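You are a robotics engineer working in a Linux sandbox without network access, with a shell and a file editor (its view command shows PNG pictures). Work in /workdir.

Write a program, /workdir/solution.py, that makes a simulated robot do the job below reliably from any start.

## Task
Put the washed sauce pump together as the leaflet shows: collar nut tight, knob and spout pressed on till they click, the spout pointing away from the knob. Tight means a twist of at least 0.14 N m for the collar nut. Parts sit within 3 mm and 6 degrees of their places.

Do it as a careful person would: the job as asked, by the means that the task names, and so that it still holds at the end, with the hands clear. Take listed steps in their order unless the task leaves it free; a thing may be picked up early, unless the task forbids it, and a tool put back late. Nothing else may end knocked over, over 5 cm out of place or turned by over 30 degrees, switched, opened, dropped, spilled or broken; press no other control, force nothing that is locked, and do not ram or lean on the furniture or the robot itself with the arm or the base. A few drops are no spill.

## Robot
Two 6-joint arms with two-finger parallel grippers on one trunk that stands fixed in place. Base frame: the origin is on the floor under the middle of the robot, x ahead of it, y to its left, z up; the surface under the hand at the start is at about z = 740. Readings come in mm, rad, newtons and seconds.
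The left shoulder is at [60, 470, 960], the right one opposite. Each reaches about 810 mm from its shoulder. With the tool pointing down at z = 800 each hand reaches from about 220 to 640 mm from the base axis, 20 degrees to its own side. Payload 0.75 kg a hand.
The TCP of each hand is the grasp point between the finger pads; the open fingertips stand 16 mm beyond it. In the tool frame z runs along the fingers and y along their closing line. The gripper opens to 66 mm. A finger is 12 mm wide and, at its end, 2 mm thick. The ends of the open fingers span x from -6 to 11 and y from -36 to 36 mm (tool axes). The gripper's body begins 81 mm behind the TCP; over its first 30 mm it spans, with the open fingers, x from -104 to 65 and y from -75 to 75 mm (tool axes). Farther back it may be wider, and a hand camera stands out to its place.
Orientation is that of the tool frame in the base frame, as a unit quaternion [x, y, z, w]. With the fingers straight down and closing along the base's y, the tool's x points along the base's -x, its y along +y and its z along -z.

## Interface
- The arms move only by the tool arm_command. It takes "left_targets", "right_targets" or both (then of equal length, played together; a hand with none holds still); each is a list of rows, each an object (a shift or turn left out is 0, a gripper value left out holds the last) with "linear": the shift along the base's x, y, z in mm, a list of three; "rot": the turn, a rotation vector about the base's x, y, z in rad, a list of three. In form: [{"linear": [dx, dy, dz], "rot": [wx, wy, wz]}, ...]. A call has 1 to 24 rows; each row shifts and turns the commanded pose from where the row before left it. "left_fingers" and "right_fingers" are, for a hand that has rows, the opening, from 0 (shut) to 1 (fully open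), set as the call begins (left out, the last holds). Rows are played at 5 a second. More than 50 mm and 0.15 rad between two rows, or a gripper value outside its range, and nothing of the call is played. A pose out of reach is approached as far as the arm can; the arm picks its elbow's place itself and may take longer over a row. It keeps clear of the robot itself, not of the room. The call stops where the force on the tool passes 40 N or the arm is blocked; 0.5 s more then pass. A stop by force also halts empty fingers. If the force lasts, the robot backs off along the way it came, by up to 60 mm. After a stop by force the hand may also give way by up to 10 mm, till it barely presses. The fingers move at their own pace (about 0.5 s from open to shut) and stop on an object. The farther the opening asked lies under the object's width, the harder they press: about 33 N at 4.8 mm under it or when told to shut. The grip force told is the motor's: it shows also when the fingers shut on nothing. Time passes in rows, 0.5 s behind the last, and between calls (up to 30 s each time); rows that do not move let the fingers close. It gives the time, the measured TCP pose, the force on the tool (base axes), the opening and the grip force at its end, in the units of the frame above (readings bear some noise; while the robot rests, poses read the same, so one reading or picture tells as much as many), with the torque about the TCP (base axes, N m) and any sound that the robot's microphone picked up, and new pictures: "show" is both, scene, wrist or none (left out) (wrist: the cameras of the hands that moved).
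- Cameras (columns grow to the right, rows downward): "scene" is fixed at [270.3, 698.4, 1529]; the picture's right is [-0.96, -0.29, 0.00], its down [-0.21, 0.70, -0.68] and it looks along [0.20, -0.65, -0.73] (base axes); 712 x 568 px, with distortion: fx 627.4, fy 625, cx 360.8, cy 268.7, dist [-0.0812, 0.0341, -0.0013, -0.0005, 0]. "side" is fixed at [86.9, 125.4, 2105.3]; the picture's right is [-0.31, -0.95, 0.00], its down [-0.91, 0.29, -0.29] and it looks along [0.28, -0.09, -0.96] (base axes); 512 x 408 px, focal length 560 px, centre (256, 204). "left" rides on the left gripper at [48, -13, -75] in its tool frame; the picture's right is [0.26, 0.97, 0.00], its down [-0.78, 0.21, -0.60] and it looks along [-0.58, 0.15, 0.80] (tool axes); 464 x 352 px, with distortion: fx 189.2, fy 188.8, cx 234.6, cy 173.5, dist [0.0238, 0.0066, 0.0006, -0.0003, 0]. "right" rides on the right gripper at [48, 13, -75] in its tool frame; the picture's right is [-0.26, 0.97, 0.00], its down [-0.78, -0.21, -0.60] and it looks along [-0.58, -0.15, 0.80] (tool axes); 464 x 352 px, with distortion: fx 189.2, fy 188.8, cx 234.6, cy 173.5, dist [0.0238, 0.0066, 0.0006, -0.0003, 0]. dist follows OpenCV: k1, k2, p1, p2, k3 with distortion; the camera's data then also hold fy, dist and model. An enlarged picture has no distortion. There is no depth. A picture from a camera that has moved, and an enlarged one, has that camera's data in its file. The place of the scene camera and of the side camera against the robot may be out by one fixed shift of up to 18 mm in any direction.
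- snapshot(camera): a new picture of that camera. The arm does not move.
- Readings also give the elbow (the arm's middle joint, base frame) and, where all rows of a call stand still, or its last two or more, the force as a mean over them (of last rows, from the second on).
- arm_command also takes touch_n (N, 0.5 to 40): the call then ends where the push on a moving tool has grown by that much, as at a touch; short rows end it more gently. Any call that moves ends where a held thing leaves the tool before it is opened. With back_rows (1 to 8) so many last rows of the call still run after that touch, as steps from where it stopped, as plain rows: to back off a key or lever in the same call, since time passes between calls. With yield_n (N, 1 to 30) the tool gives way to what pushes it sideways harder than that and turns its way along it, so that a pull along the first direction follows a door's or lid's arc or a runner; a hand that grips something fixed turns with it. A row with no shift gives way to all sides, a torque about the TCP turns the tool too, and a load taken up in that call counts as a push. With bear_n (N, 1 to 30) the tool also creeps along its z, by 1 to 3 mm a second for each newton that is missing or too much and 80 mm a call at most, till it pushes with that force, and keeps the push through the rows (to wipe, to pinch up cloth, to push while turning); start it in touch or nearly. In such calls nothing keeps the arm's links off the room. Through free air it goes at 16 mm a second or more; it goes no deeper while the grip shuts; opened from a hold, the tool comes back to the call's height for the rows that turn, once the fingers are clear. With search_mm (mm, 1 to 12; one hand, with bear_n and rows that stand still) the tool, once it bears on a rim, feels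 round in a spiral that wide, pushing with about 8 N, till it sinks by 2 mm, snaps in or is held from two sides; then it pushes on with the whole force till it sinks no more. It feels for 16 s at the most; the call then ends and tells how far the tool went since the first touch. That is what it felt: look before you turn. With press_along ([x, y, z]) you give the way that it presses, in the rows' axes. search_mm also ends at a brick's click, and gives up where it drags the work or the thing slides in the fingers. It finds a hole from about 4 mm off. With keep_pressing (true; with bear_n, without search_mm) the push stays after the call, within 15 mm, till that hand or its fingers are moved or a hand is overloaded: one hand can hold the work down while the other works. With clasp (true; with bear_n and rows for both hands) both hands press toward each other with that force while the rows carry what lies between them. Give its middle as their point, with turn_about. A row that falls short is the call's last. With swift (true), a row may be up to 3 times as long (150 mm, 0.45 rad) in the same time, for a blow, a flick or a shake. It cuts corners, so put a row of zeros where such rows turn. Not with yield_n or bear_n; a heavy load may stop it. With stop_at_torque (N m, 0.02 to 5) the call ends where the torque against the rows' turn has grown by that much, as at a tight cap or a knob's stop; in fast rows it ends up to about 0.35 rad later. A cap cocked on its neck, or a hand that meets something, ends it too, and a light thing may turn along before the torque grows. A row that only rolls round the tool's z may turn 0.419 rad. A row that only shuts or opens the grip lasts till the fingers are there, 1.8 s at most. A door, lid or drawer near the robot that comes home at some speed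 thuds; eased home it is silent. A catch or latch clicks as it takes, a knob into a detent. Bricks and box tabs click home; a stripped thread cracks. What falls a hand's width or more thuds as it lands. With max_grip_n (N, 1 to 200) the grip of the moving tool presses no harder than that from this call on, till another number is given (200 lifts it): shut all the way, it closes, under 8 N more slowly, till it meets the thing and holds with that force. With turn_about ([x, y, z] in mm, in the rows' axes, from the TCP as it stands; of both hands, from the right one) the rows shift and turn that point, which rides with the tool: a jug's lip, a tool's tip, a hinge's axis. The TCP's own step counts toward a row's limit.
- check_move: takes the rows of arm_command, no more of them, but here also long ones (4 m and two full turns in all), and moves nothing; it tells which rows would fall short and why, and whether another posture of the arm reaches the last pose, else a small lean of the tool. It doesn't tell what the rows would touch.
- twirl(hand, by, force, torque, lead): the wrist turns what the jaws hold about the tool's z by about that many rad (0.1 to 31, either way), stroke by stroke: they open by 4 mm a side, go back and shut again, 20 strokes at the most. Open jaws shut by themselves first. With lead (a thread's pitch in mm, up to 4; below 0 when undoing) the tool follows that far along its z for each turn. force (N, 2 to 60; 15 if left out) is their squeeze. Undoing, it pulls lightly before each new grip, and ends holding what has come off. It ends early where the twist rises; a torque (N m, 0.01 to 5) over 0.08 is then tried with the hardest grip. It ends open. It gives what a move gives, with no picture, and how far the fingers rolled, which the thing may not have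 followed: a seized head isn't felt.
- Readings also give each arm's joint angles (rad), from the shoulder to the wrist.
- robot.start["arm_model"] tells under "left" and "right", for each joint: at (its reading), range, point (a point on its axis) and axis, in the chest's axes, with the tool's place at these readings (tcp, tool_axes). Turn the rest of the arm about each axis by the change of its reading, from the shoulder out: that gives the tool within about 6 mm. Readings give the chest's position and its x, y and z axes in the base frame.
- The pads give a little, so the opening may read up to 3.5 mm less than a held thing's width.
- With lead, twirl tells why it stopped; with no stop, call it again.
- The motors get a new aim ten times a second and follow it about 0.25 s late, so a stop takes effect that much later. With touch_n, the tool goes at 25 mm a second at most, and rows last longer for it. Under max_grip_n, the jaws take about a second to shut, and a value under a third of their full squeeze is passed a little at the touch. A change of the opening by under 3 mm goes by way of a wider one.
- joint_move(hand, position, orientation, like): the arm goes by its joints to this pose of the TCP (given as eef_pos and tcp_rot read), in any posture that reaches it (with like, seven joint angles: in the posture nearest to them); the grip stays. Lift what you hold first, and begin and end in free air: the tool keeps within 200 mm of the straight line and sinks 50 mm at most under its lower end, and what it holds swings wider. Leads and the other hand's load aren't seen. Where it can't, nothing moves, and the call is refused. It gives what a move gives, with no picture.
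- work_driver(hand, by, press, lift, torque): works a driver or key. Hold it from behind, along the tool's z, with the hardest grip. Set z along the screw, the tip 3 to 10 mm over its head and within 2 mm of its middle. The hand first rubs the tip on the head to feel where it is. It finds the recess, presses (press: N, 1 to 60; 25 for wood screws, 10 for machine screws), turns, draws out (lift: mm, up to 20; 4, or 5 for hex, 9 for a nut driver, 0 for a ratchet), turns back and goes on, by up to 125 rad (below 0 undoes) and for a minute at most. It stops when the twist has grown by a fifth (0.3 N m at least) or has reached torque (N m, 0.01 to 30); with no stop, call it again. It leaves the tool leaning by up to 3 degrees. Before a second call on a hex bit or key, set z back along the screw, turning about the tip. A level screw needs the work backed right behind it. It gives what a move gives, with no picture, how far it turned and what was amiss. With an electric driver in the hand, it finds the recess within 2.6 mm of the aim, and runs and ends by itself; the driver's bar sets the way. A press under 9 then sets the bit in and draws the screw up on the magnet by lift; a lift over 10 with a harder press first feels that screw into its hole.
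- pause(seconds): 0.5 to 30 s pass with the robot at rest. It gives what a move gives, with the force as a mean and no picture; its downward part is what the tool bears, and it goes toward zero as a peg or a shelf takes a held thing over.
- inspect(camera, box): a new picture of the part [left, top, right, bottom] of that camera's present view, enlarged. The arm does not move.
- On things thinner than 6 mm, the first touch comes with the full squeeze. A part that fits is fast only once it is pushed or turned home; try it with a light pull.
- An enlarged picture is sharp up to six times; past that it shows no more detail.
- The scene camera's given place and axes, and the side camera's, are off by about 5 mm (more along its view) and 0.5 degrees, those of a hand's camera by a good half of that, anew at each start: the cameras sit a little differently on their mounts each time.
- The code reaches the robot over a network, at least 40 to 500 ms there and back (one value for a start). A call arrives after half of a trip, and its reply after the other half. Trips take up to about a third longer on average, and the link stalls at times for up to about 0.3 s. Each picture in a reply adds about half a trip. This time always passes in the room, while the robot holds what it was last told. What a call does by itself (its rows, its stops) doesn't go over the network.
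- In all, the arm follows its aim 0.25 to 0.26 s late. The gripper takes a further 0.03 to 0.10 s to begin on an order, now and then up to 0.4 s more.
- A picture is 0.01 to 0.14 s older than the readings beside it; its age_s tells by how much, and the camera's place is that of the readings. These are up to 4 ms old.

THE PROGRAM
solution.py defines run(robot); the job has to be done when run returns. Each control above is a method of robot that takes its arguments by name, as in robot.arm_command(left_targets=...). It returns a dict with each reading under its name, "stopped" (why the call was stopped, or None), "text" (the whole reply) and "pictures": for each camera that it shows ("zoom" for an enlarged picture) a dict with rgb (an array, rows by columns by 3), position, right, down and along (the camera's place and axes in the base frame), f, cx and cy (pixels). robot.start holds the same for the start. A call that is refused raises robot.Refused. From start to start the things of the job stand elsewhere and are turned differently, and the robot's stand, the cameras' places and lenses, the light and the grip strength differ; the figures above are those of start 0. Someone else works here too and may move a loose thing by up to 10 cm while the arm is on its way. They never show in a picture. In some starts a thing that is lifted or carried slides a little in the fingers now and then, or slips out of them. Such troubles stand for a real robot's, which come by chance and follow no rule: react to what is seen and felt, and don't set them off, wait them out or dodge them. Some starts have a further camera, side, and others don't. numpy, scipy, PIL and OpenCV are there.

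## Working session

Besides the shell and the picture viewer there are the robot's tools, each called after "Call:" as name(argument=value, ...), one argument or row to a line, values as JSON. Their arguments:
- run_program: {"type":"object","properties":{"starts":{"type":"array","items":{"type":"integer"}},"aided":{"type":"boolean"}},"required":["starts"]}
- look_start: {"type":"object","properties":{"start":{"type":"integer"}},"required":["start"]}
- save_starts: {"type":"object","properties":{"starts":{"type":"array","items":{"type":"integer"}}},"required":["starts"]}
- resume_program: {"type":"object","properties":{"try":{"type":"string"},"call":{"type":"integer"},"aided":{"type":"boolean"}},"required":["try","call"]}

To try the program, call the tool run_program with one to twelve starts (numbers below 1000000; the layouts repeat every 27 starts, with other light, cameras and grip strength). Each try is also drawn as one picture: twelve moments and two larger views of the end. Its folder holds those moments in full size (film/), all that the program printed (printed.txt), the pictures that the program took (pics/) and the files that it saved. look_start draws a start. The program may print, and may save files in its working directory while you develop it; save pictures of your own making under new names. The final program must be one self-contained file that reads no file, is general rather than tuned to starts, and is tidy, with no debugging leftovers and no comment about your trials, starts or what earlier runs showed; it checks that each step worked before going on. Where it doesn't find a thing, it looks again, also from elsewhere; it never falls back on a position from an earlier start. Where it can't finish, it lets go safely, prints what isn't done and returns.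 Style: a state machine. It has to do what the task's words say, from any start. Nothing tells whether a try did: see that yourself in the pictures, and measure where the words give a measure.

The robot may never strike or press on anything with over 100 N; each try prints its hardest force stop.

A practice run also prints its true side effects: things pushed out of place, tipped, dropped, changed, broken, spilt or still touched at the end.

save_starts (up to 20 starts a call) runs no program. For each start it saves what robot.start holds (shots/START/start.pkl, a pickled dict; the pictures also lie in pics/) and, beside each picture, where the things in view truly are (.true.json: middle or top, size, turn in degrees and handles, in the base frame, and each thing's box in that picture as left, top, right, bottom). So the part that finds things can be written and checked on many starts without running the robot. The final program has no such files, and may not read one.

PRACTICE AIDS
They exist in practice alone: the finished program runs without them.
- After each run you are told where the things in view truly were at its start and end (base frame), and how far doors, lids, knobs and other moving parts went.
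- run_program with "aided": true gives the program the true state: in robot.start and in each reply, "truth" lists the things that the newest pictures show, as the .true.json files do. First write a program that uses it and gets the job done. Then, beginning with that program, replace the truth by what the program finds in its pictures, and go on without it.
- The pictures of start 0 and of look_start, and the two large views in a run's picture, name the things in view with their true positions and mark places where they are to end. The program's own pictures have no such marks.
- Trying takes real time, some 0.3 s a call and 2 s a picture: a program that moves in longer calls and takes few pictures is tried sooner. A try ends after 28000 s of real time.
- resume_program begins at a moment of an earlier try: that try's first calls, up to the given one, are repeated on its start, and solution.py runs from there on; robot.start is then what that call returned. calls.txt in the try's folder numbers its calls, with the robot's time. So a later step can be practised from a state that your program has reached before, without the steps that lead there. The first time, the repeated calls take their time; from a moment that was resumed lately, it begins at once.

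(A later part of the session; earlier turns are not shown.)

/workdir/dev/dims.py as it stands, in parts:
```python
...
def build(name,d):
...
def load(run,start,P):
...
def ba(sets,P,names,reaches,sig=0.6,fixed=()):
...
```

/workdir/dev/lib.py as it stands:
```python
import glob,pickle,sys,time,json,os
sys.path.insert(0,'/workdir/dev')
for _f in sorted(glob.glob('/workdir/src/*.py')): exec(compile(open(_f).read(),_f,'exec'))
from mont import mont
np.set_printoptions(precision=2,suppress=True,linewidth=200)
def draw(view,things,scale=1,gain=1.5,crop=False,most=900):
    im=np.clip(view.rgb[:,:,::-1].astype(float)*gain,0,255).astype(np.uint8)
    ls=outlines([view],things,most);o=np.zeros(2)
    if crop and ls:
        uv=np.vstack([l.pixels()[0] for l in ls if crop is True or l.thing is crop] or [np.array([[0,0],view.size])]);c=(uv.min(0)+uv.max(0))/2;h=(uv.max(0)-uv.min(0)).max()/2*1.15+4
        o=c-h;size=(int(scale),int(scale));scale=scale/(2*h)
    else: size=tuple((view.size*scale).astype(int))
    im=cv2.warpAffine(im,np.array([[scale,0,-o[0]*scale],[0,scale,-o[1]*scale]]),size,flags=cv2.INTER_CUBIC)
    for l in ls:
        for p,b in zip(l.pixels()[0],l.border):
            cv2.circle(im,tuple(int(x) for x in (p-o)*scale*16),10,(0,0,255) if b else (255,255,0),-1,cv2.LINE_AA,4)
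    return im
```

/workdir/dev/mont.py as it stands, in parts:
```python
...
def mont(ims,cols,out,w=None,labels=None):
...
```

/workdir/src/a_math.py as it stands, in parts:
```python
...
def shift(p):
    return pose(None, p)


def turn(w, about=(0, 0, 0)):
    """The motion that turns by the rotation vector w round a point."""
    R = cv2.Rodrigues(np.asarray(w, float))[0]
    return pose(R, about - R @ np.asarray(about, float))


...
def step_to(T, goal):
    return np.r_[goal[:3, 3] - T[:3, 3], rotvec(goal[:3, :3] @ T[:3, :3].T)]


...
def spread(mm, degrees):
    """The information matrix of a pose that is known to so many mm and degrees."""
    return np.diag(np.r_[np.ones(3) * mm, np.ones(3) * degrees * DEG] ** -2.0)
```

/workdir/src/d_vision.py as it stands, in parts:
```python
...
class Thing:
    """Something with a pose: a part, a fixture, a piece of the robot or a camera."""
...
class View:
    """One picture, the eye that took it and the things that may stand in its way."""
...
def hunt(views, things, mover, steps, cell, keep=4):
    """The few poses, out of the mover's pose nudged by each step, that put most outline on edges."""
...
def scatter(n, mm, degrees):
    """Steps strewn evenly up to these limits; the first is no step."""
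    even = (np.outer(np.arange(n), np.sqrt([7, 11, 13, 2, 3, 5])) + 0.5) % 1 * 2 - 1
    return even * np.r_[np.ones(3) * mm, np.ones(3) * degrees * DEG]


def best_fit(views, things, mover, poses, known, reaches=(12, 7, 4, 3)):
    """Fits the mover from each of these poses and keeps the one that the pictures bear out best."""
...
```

View /workdir/v/a.png

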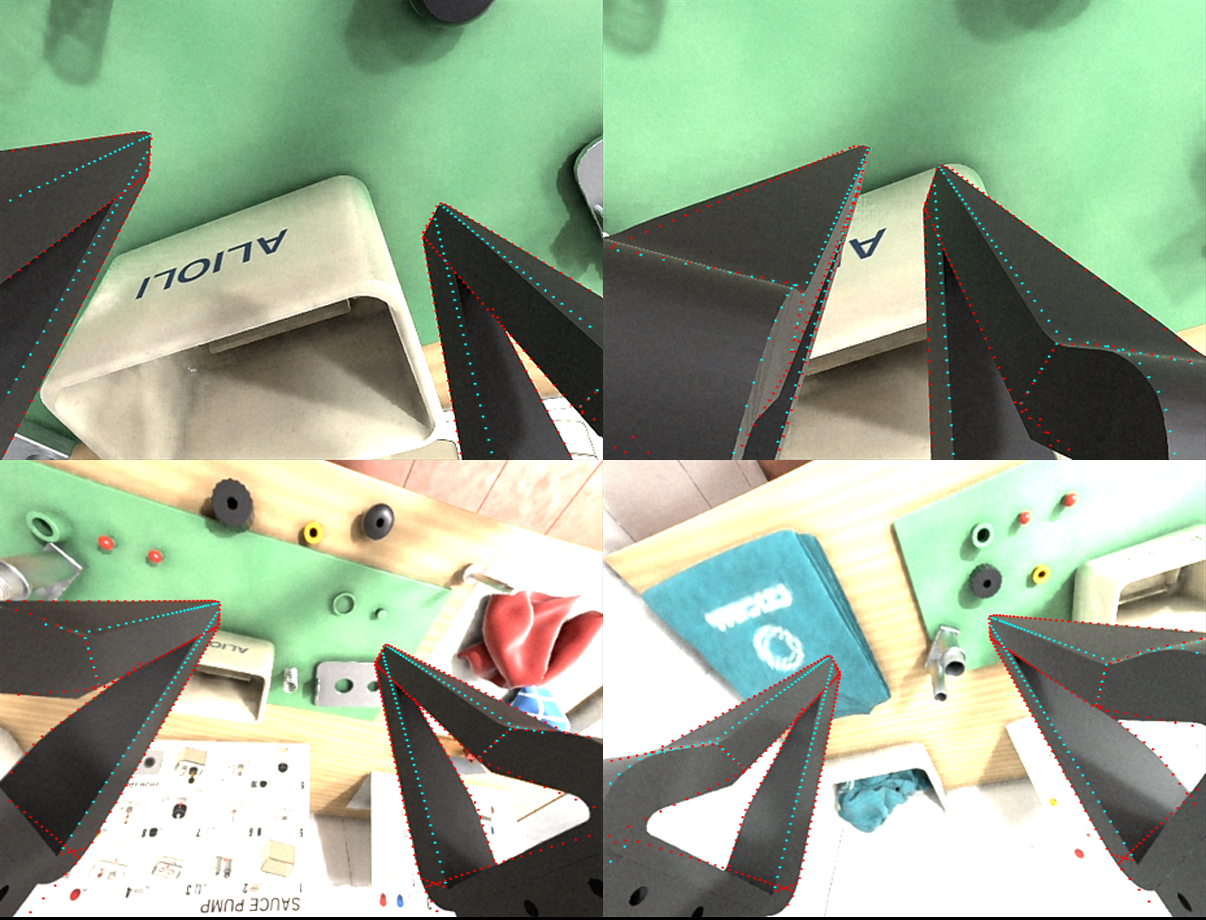

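```bash
cd /workdir; cat > /tmp/t.py <<'E'
import sys;sys.path.insert(0,'dev')
from dims import *
sets,P=pickle.load(open('/tmp/s2.pkl','rb'))
PF={'y0': 0.1, 'k': 0.1, 'zt': 16.0, 't': 2.3, 'm': 0.47, 'ym': 25, 'xf': 8, 'xr': -1.5, 'kf': 0.224, 'hf': 9.5, 'kr': 0.361, 'hr': -17.5, 'bx': 19.7, 'bz': -51.5, 'br': 8.3}
S=build('finger',PF)
M={'left':shift([48.2,-12.8,-75])@turn([-0.5438,-0.4186,1.2639]),'right':shift([48.2,12.8,-75])@turn([-0.4483,-0.5825,1.7596])}
def fing(w,T=np.eye(4)): return [Thing(S,T@shift(Y*w/2),1),Thing(S,T@shift(-Y*w/2)@np.diag([1,-1,1,1.]),1)]
SS=[]
for views,things in sets:
    free={}
    things=[t for t in things if t.name!='spring']
    for h in M:
        V=[v for v in views if v.d['cam']==h];e=Thing(None,M[h]);F=fing(66)
        W=[View(v.d,e,F) for v in V if 'box' not in v.d][:4]
        print(best_fit(W,F,e,hunt(W,F,e,scatter(1500,7,0),2,3),spread(3,.2),(4,3)),step_to(M[h],e.T))
        for v in V: v.screens=v.screens+fing(66,v.eye.T@inv(e.T))
    for v in views: free[v.eye]=spread(5,1)
    for t in things:
        if t.name not in('board',): free[t]=spread((1,1,.02),(.02,.02,1)) if t.t['tilt']==0 else spread(2,4)
        if t.name=='ball': free[t]=spread(.5,.1)
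    SS.append((views,things,free))
names=[n for n in P if n not in('spring','finger')]
t=time.time();ba(SS,P,names,(7,5,4,3,3,2,2));print(time.time()-t)
pickle.dump((SS,P,sets),open('/tmp/s3.pkl','wb'))
ims=[]
for views,things,_ in SS[::-1]:
  N={t.name:t for t in things};done=set()
  for v in views[::-1]:
    n=v.d['tag']
    if n in N and n not in done and n!='ball' and (len(ims)<7 or n in('body','plunger','spout','lid')): ims.append(draw(v,things,460,crop=N[n] if n!='ring' else True,most=400));done.add(n)
    if n=='39': ims.append(draw(v,things,460,crop=N['jar']))
mont(ims,4,'v/a.png')
E
python3 /tmp/t.py
```

```text
0.6744980281092955 [ 5.5   1.05 -4.   -0.    0.    0.01]
0.628248816539489 [-0.15  0.4   0.29 -0.    0.01 -0.01]
0.6598402838434185 [-0.56  1.09 -1.26  0.   -0.    0.01]
0.6452450971737105 [-0.13 -0.1  -4.31 -0.01  0.   -0.01]
board a=139.47 b=308.96 c=0.17 sx=-85.13 sy=-199.76 so=14.01 si=8.48 rx=-85.17 ry=160.07 ro=16.87 ri=13.33 rh=6.86 px=-85.35 py=217.97 pr=7.28 ph=11.69 br=6.32 bh=9.33
jar a=49.77 b=74.92 r=13.78 w=5.49 h=94.17 c=0.14 cb=4.91 sa=19.12 sb=44.08 s1=8.25? u2=3.78 sh=21.73 sw=8.10 s3=17.28 fl=8.57
body x0=-41.61? x1=43.37? w=17.85 h=15.14 xb=-24.39? xo=30.66? rb=15.96 ib=13.94 ro=11.46 io=9.36 fr=20.63 f0=86.91 f1=86.86 hb=112.84 ho=112.89 c=1.75 ci=0.27 cf=0.00
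lid a=76.03 b=50.95 r=14.38 z0=8.83 z1=10.95 xb=-24.99 xo=30.03 rb=17.10 ro=12.48 tx=74.20 tw=17.60 tt=0.89 h=29.86
ball r=6.78
plunger r=12.36 h=13.82 c=1.29 rr=4.94 hs=81.41? rt=3.69 H=93.48 ct=1.28 cs=0.53?
ring r=10.92 i=5.47 h=12.09 c=0.02 ci=1.01
nut r=21.96 h=26.86 c=1.49 i=5.83
knob r0=14.56 r1=17.80 r2=17.78 r3=17.93 r4=15.10 h=21.95
spout rs=8.23 hs=17.97 cs=1.47 rc=12.07 hc=34.13 hc2=34.69? rc2=10.47? rp=6.06 x1=-0.11 z1=60.02 x2=61.97 z2=59.89 x3=69.89 z3=39.88 b1=13.79 b2=8.79?
89.9345965385437
```

View /workdir/v/a.png

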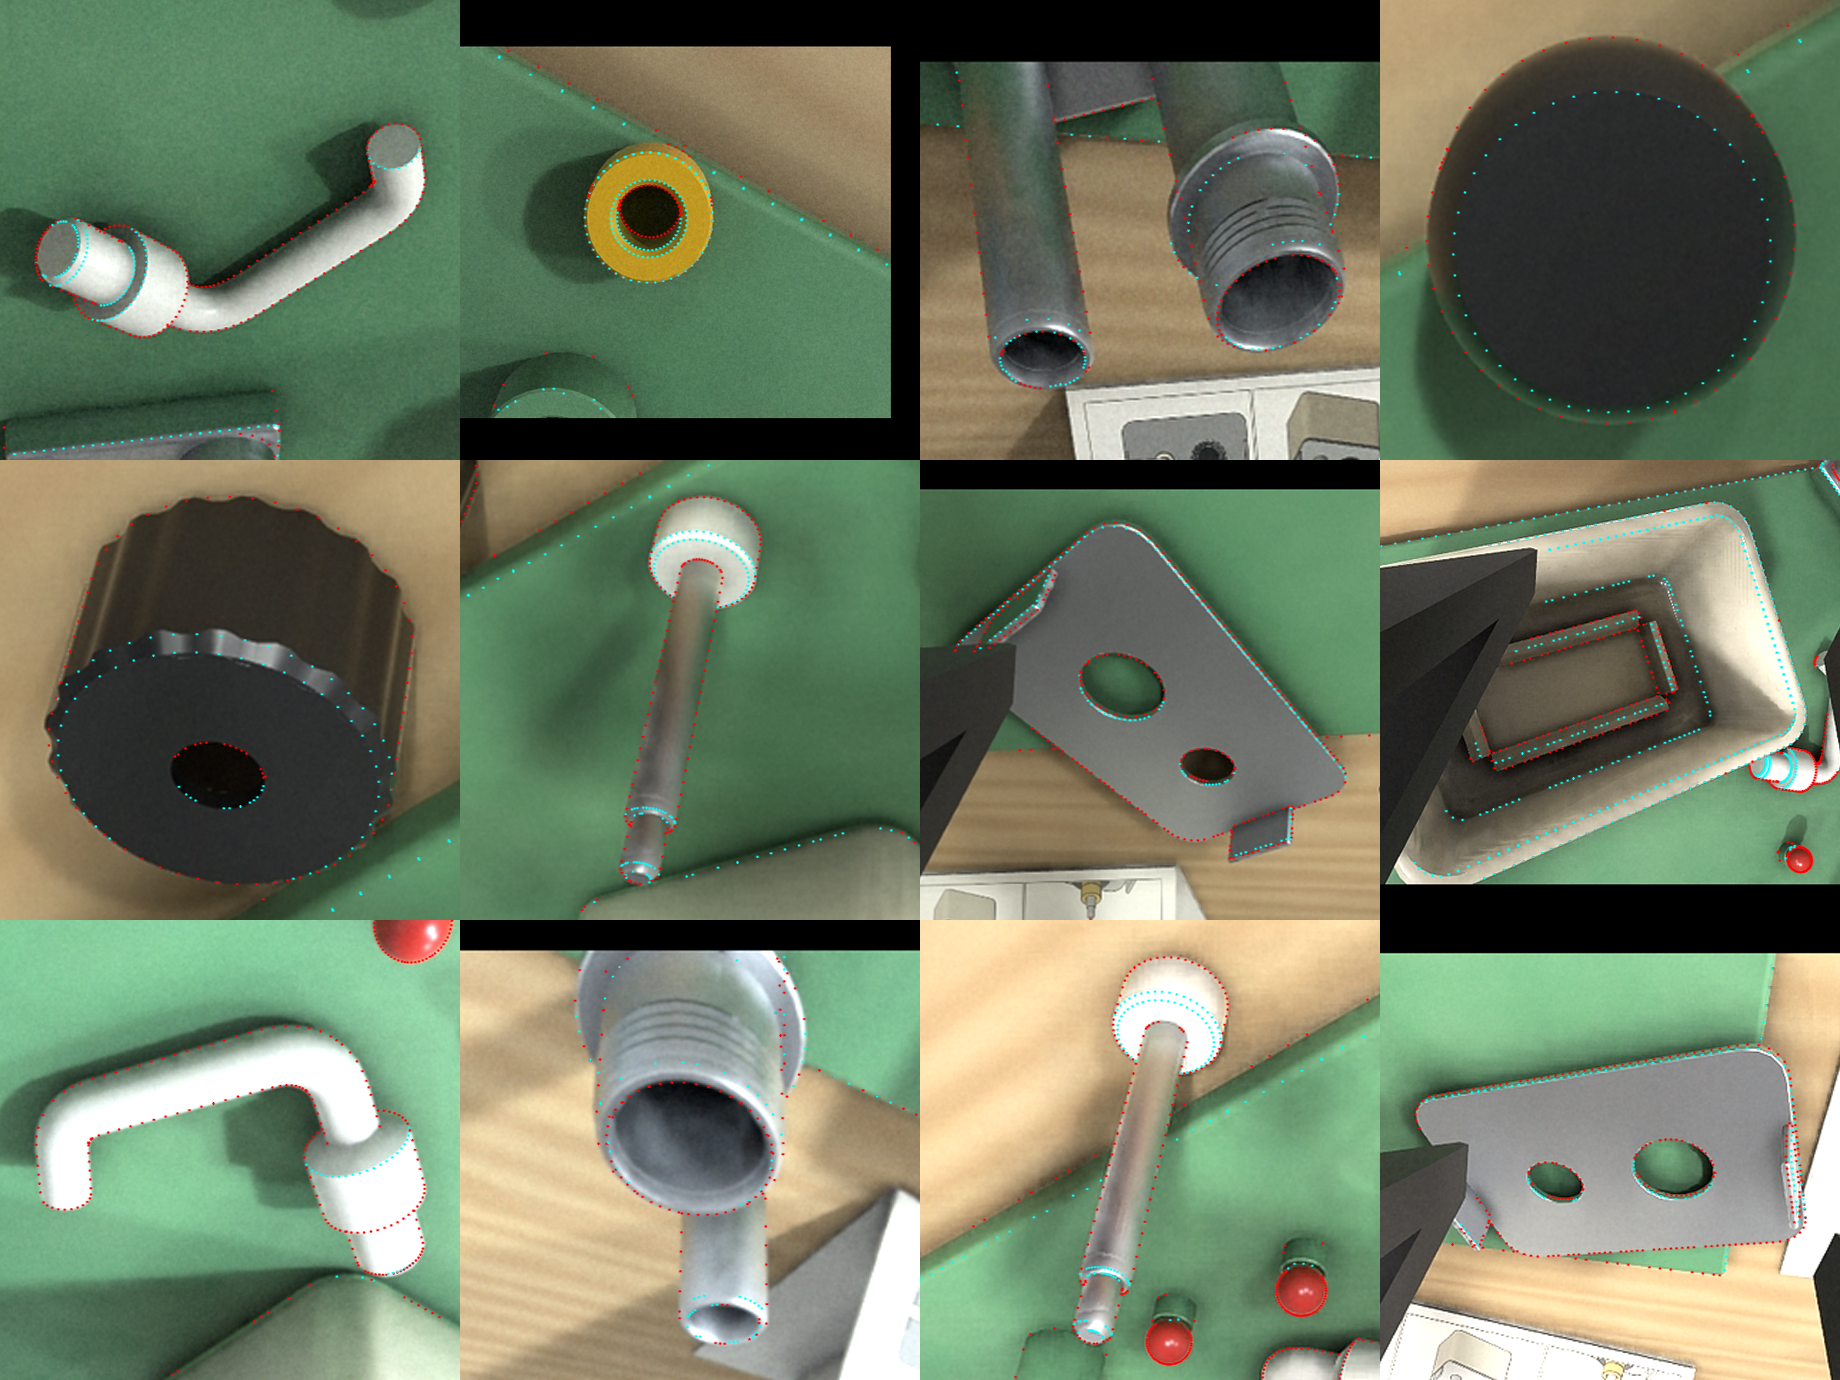

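```bash
cd /workdir && ls -la . src dev runs && wc -l src/*.py dev/*.py && cat src/a_math.py src/b_solids.py
```

```text
.:
total 44
drwxr-xr-x 10 agent agent 4096 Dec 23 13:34 .
drwxr-xr-x 22 root  root  4096 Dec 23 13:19 ..
drwxr-xr-x  3 agent agent 4096 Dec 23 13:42 dev
drwxr-xr-x  2 agent agent 4096 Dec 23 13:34 logs
drwxr-xr-x  2 agent agent 4096 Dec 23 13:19 pics
drwxr-xr-x  8 agent agent 4096 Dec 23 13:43 runs
drwxr-xr-x 42 agent agent 4096 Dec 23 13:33 shots
-rw-r--r--  1 agent agent 2670 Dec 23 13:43 solution.py
drwxr-xr-x  2 agent agent 4096 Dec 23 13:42 src
drwxr-xr-x  3 agent agent 4096 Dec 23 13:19 start0
drwxr-xr-x  2 agent agent 4096 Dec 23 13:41 v

dev:
total 36
drwxr-xr-x  3 agent agent 4096 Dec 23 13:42 .
drwxr-xr-x 10 agent agent 4096 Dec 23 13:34 ..
drwxr-xr-x  2 agent agent 4096 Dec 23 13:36 __pycache__
-rw-r--r--  1 agent agent 3652 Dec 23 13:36 base.py
-rw-r--r--  1 agent agent 8554 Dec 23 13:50 dims.py
-rw-r--r--  1 agent agent 1052 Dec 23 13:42 lib.py
-rw-r--r--  1 agent agent  899 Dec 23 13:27 mont.py

runs:
total 32
drwxr-xr-x  8 agent agent 4096 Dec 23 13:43 .
drwxr-xr-x 10 agent agent 4096 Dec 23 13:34 ..
drwxr-xr-x  4 agent agent 4096 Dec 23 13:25 002_start0
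drwxr-xr-x  4 agent agent 4096 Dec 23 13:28 003_start0
drwxr-xr-x  4 agent agent 4096 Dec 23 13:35 005_start2
drwxr-xr-x  4 agent agent 4096 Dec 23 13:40 006_start2
drwxr-xr-x  4 agent agent 4096 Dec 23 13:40 006_start32
drwxr-xr-x  4 agent agent 4096 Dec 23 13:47 007_start2

src:
total 36
drwxr-xr-x  2 agent agent  4096 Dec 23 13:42 .
drwxr-xr-x 10 agent agent  4096 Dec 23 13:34 ..
-rw-r--r--  1 agent agent  1822 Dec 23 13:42 a_math.py
-rw-r--r--  1 agent agent  9816 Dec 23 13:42 b_solids.py
-rw-r--r--  1 agent agent 11603 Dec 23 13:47 d_vision.py
   81 src/a_math.py
  179 src/b_solids.py
  233 src/d_vision.py
   74 dev/base.py
  121 dev/dims.py
   17 dev/lib.py
   17 dev/mont.py
  722 total
import itertools
from dataclasses import dataclass

import cv2
import numpy as np
from scipy.spatial import ConvexHull
from scipy.spatial.transform import Rotation

# ---------------------------------------------------------------- poses (mm, rad)

DEG = np.pi / 180
X, Y, Z = np.eye(3)


def norm(v):
    return np.linalg.norm(v, axis=-1)


def unit(v):
    v = np.asarray(v, float)
    return v / np.maximum(norm(v), 1e-12)[..., None]


def dot(a, b):
    return np.einsum("...i,...i", a, b)


def angle(a, b):
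    return np.arccos(np.clip(dot(unit(a), unit(b)), -1, 1))


def pose(R=None, p=(0, 0, 0)):
    T = np.eye(4)
    T[:3, 3] = p
    if R is not None:
        T[:3, :3] = R
    return T


def shift(p):
    return pose(None, p)


def turn(w, about=(0, 0, 0)):
    """The motion that turns by the rotation vector w round a point."""
    R = cv2.Rodrigues(np.asarray(w, float))[0]
    return pose(R, about - R @ np.asarray(about, float))


def rotvec(T):
    return Rotation.from_matrix(T[..., :3, :3]).as_rotvec()


def inv(T):
    return np.linalg.inv(T)


def apply(T, points):
    return points @ T[:3, :3].T + T[:3, 3]


def nudge(T, step):
    """T shifted by step[:3] and turned round its own origin by step[3:]."""
    return shift(step[:3]) @ turn(step[3:], T[:3, 3]) @ T


def step_to(T, goal):
    return np.r_[goal[:3, 3] - T[:3, 3], rotvec(goal[:3, :3] @ T[:3, :3].T)]


def swing(a, b):
    """The smallest rotation vector that takes the direction a to b."""
    axis = np.cross(a, b)
    if norm(axis) < 1e-9:
        axis = np.cross(a, X if abs(unit(a)[0]) < 0.9 else Y)
    return unit(axis) * angle(a, b)


def spread(mm, degrees):
    """The information matrix of a pose that is known to so many mm and degrees."""
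    return np.diag(np.r_[np.ones(3) * mm, np.ones(3) * degrees * DEG] ** -2.0)
# ---------------------------------------------------------------- solids


def subdivide(corners, pitch):
    """A closed polygon with points added till no side is longer than pitch."""
    sides = zip(corners, np.roll(corners, -1, 0))
    return np.vstack([np.linspace(a, b, int(norm(b - a) / pitch + 0.987) or 1, endpoint=False) for a, b in sides])


def grid_features(V):
    """Edges (middle, direction, both normals) and skin (middle, normal, area) of a grid that closes both ways."""
    right, up = np.roll(V, -1, 0), np.roll(V, -1, 1)
    far = np.roll(right, -1, 1)
    area = np.cross(far - V, up - right) / 2
    N = unit(area)
    edges = np.vstack([np.dstack([(V + right) / 2, right - V, N, np.roll(N, 1, 1)]).reshape(-1, 12),
                       np.dstack([(V + up) / 2, up - V, N, np.roll(N, 1, 0)]).reshape(-1, 12)])
    skin = np.dstack([(V + right + up + far) / 4, N, norm(area)]).reshape(-1, 7)
    return edges[norm(edges.reshape(-1, 4, 3)[:, 1:]).min(1) > 1e-6], skin[skin[:, 6] > 1e-6]


class Lathe:
    """A closed (radius, height) profile swept round a point, or round a rectangle of half sides core."""
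    CELL, RIM = 0.25, 12

    def __init__(self, colour, profile, at=(0, 0, 0), core=(0, 0), pitch=3.0):
        self.colour, self.at, self.core, self.pitch = colour, np.array(at, float), np.array(core, float), pitch
        self.profile = P = np.array(profile, float)
        half = self.core + P[:, 0].max()
        self.low, self.high = self.at + np.r_[-half, P[:, 1].min()], self.at + np.r_[half, P[:, 1].max()]
        inner = self.core.min() + 4 * self.RIM
        self.origin = np.array([-inner, P[:, 1].min() - self.RIM])
        filled = np.where(P[:, :1] > 0, P, P * (0, 1) - (2 * inner, 0))
        mask = np.zeros(((P.max(0) + self.RIM - self.origin) / self.CELL).astype(int)[::-1], np.uint8)
        cv2.fillPoly(mask, [np.rint((filled - self.origin) / self.CELL).astype(np.int32)], 1)
        self.table = self.CELL * (cv2.distanceTransform(1 - mask, cv2.DIST_L2, 5)
                                  - cv2.distanceTransform(mask, cv2.DIST_L2, 5) + mask)

    def distance(self, points):
        x, y = (abs(points[..., i] - self.at[i]) - self.core[i] for i in (0, 1))
        r = np.hypot(np.maximum(x, 0), np.maximum(y, 0)) + np.minimum(np.maximum(x, y), 0)
        col, row = (r - self.origin[0]) / self.CELL, (points[..., 2] - self.at[2] - self.origin[1]) / self.CELL
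        c, w = np.clip(col, 0, self.table.shape[1] - 1), np.clip(row, 0, self.table.shape[0] - 1)
        return self.table[(w + 0.5).astype(int), (c + 0.5).astype(int)] + self.CELL * np.hypot(col - c, row - w)

    def features(self):
        path = []
        for k, corner in enumerate([(1, 1), (-1, 1), (-1, -1), (1, -1)]):
            for a in np.linspace(k, k + 1, 7 if self.core.any() else 12, endpoint=self.core.any()) * np.pi / 2:
                path.append(np.r_[self.core * corner, np.cos(a), np.sin(a)])
        path, P = subdivide(np.array(path), self.pitch), subdivide(self.profile, self.pitch)
        xy = path[:, None, :2] + path[:, None, 2:] * P[None, :, :1]
        edges, skin = grid_features(np.dstack([xy, np.broadcast_to(P[:, 1], xy.shape[:2])]) + self.at)
        edges = edges[(abs(edges[:, :2] - self.at[:2]) > self.core + 1e-6).any(1)]
        skin = skin[(abs(skin[:, :2] - self.at[:2]) > self.core + 1e-6).any(1)]
        if self.core.all():
            cells = [(np.arange(n) + 0.5) / n * 2 - 1 for n in np.ceil(2 * self.core / self.pitch)]
            flat = np.array(list(itertools.product(*cells))) * self.core + self.at[:2]
            for (_, z), way in zip(self.profile[self.profile[:, 0] == 0], (-1, 1)):
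                rest = z + self.at[2], 0, 0, way, 4 * self.core.prod() / len(flat)
                skin = np.vstack([skin, np.c_[flat, np.tile(rest, (len(flat), 1))]])
        return edges, skin


class Pipe:
    """A round bar with flat ends along a line of points."""

    def __init__(self, colour, line, radius, across=Y, sides=24):
        self.colour, self.line, self.radius = colour, np.array(line, float), radius
        self.across, self.sides = across, sides
        self.low, self.high = self.line.min(0) - radius, self.line.max(0) + radius

    def distance(self, points):
        best = np.full(points.shape[:-1], np.inf)
        for i, (a, b) in enumerate(zip(self.line, self.line[1:])):
            along = (points - a) @ unit(b - a)
            d = norm(points - a - np.clip(along, 0, norm(b - a))[..., None] * unit(b - a)) - self.radius
            best = np.minimum(best, np.maximum(d, along - norm(b - a)) if i == len(self.line) - 2 else d)
        return best

    def features(self):
        line = subdivide(self.line, 3.0)
        line = line[:np.argmin(norm(line - self.line[-1])) + 1]
        way = unit(np.gradient(line, axis=0))
        u = unit(np.cross(way, self.across))
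        a = np.linspace(0, 2 * np.pi, self.sides, endpoint=False)[:, None, None]
        wall = line + self.radius * (np.cos(a) * u + np.sin(a) * np.cross(way, u))
        return grid_features(np.concatenate([line[0] + 0 * a, wall, line[-1] + 0 * a], 1))


class Hull:
    """The convex solid round some corners."""

    def __init__(self, colour, corners, pitch=3.0):
        self.colour, self.hull, self.pitch = colour, ConvexHull(np.array(corners, float)), pitch
        self.planes = np.unique(self.hull.equations.round(5), axis=0)
        self.low, self.high = self.hull.min_bound, self.hull.max_bound

    def distance(self, points):
        outside = norm(np.maximum(0, np.maximum(self.low - points, points - self.high)))
        depth = (points @ self.planes[:, :3].T + self.planes[:, 3]).max(-1)
        return np.where(depth > 0, np.maximum(depth, outside), depth)

    def features(self):
        hull, edges, skin = self.hull, [], []
        for face, corners in enumerate(hull.points[hull.simplices]):
            normal = hull.equations[face, :3]
            for k, other in enumerate(hull.neighbors[face]):
                a, b = corners[k - 2], corners[k - 1]
                n = int(norm(b - a) / self.pitch) + 1
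                if other > face and normal @ hull.equations[other, :3] < 0.9999:
                    edges += [np.r_[a + (b - a) * (i + 0.5) / n, (b - a) / n, normal, hull.equations[other, :3]]
                              for i in range(n)]
            area = norm(np.cross(*(corners[1:] - corners[0]))) / 2
            n = int(area / self.pitch ** 2) + 1
            uv = np.outer(np.arange(1, n + 1), (0.7549, 0.5698)) % 1
            uv = np.where(uv.sum(1, keepdims=True) > 1, 1 - uv, uv)
            skin += [np.r_[p, normal, area / n] for p in corners[0] + uv @ (corners[1:] - corners[0])]
        return np.array(edges), np.array(skin)


def box(colour, low, high, pitch=3.0):
    return Hull(colour, list(itertools.product(*zip(low, high))), pitch)


class Shape:
    """Solids joined, less some holes."""

    def __init__(self, *solids, holes=(), drawn=None):
        self.solids, self.holes = solids, holes
        edges, skin, colours = [], [], []
        for solid in (drawn or solids) + holes:
            e, s = solid.features()
            if solid in holes:
                e, s = e[:, :], s[abs(s[:, 5]) < 0.5]
                e[:, [6, 7, 9, 10]] *= -1
                s[:, 3:5] *= -1
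            elif not drawn:
                e, s = e[abs(self.distance(e[:, :3])) < 0.45], s[self.distance(s[:, :3] + s[:, 3:6]) > 0.3]
                s = s[self.distance(s[:, :3]) < 0.5]
            edges.append(e)
            skin.append(s)
            colours += [solid.colour] * len(s)
        self.edge, self.way, self.left, self.right = np.hsplit(np.vstack(edges), 4)
        self.crease = dot(self.left, self.right) < np.cos(40 * DEG)
        self.skin, self.normal, area = np.hsplit(np.vstack(skin), [3, 6])
        self.area, self.colour = area[:, 0], np.array(colours)
        self.low, self.high = np.min([s.low for s in solids], 0), np.max([s.high for s in solids], 0)
        self.middle, self.radius = (self.low + self.high) / 2, norm(self.edge - (self.low + self.high) / 2).max()

    def distance(self, points):
        d = np.min([solid.distance(points) for solid in self.solids], 0)
        for hole in self.holes:
            d = np.maximum(d, hole.high[0] - hole.at[0] - norm(points[..., :2] - hole.at[:2]))
        return d

    def hides(self, points, eye, margin):
        """Which points lie behind the shape, grown by the margin, as seen from the eye."""
        hidden = np.zeros(len(points), bool)
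        length, way = norm(eye - points), unit(eye - points) + 1e-9
        for solid in self.solids:
            a, b = (solid.low - margin - points) / way, (solid.high + margin - points) / way
            enter, leave = np.maximum(np.minimum(a, b).max(1), 0), np.minimum(np.maximum(a, b).min(1), length)
            hit = np.flatnonzero((leave > enter) & ~hidden)
            if len(hit):
                n = int(np.clip((leave - enter)[hit].max() / 1.2, 3, 60))
                t = enter[hit, None] + (leave - enter)[hit, None] * (np.arange(n) + 0.5) / n
                ray = points[hit, None] + t[..., None] * way[hit, None]
                hidden[hit] = ((self if self.holes else solid).distance(ray) < margin).any(1)
        return hidden

    def outline(self, eye, most):
        """Indices of the edges that show from the eye, and which of them border on what lies behind."""
        sight = eye - self.edge
        a, b = dot(self.left, sight) > 0, dot(self.right, sight) > 0
        found = np.flatnonzero((a != b) | (a & self.crease))
        reach = np.cumsum(norm(np.cross(self.way[found], unit(sight[found]))) / norm(sight[found]))
        found = found[np.unique(np.searchsorted(reach, np.linspace(0, reach[-1], most, endpoint=False)))]
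        return found, (a != b)[found]
```

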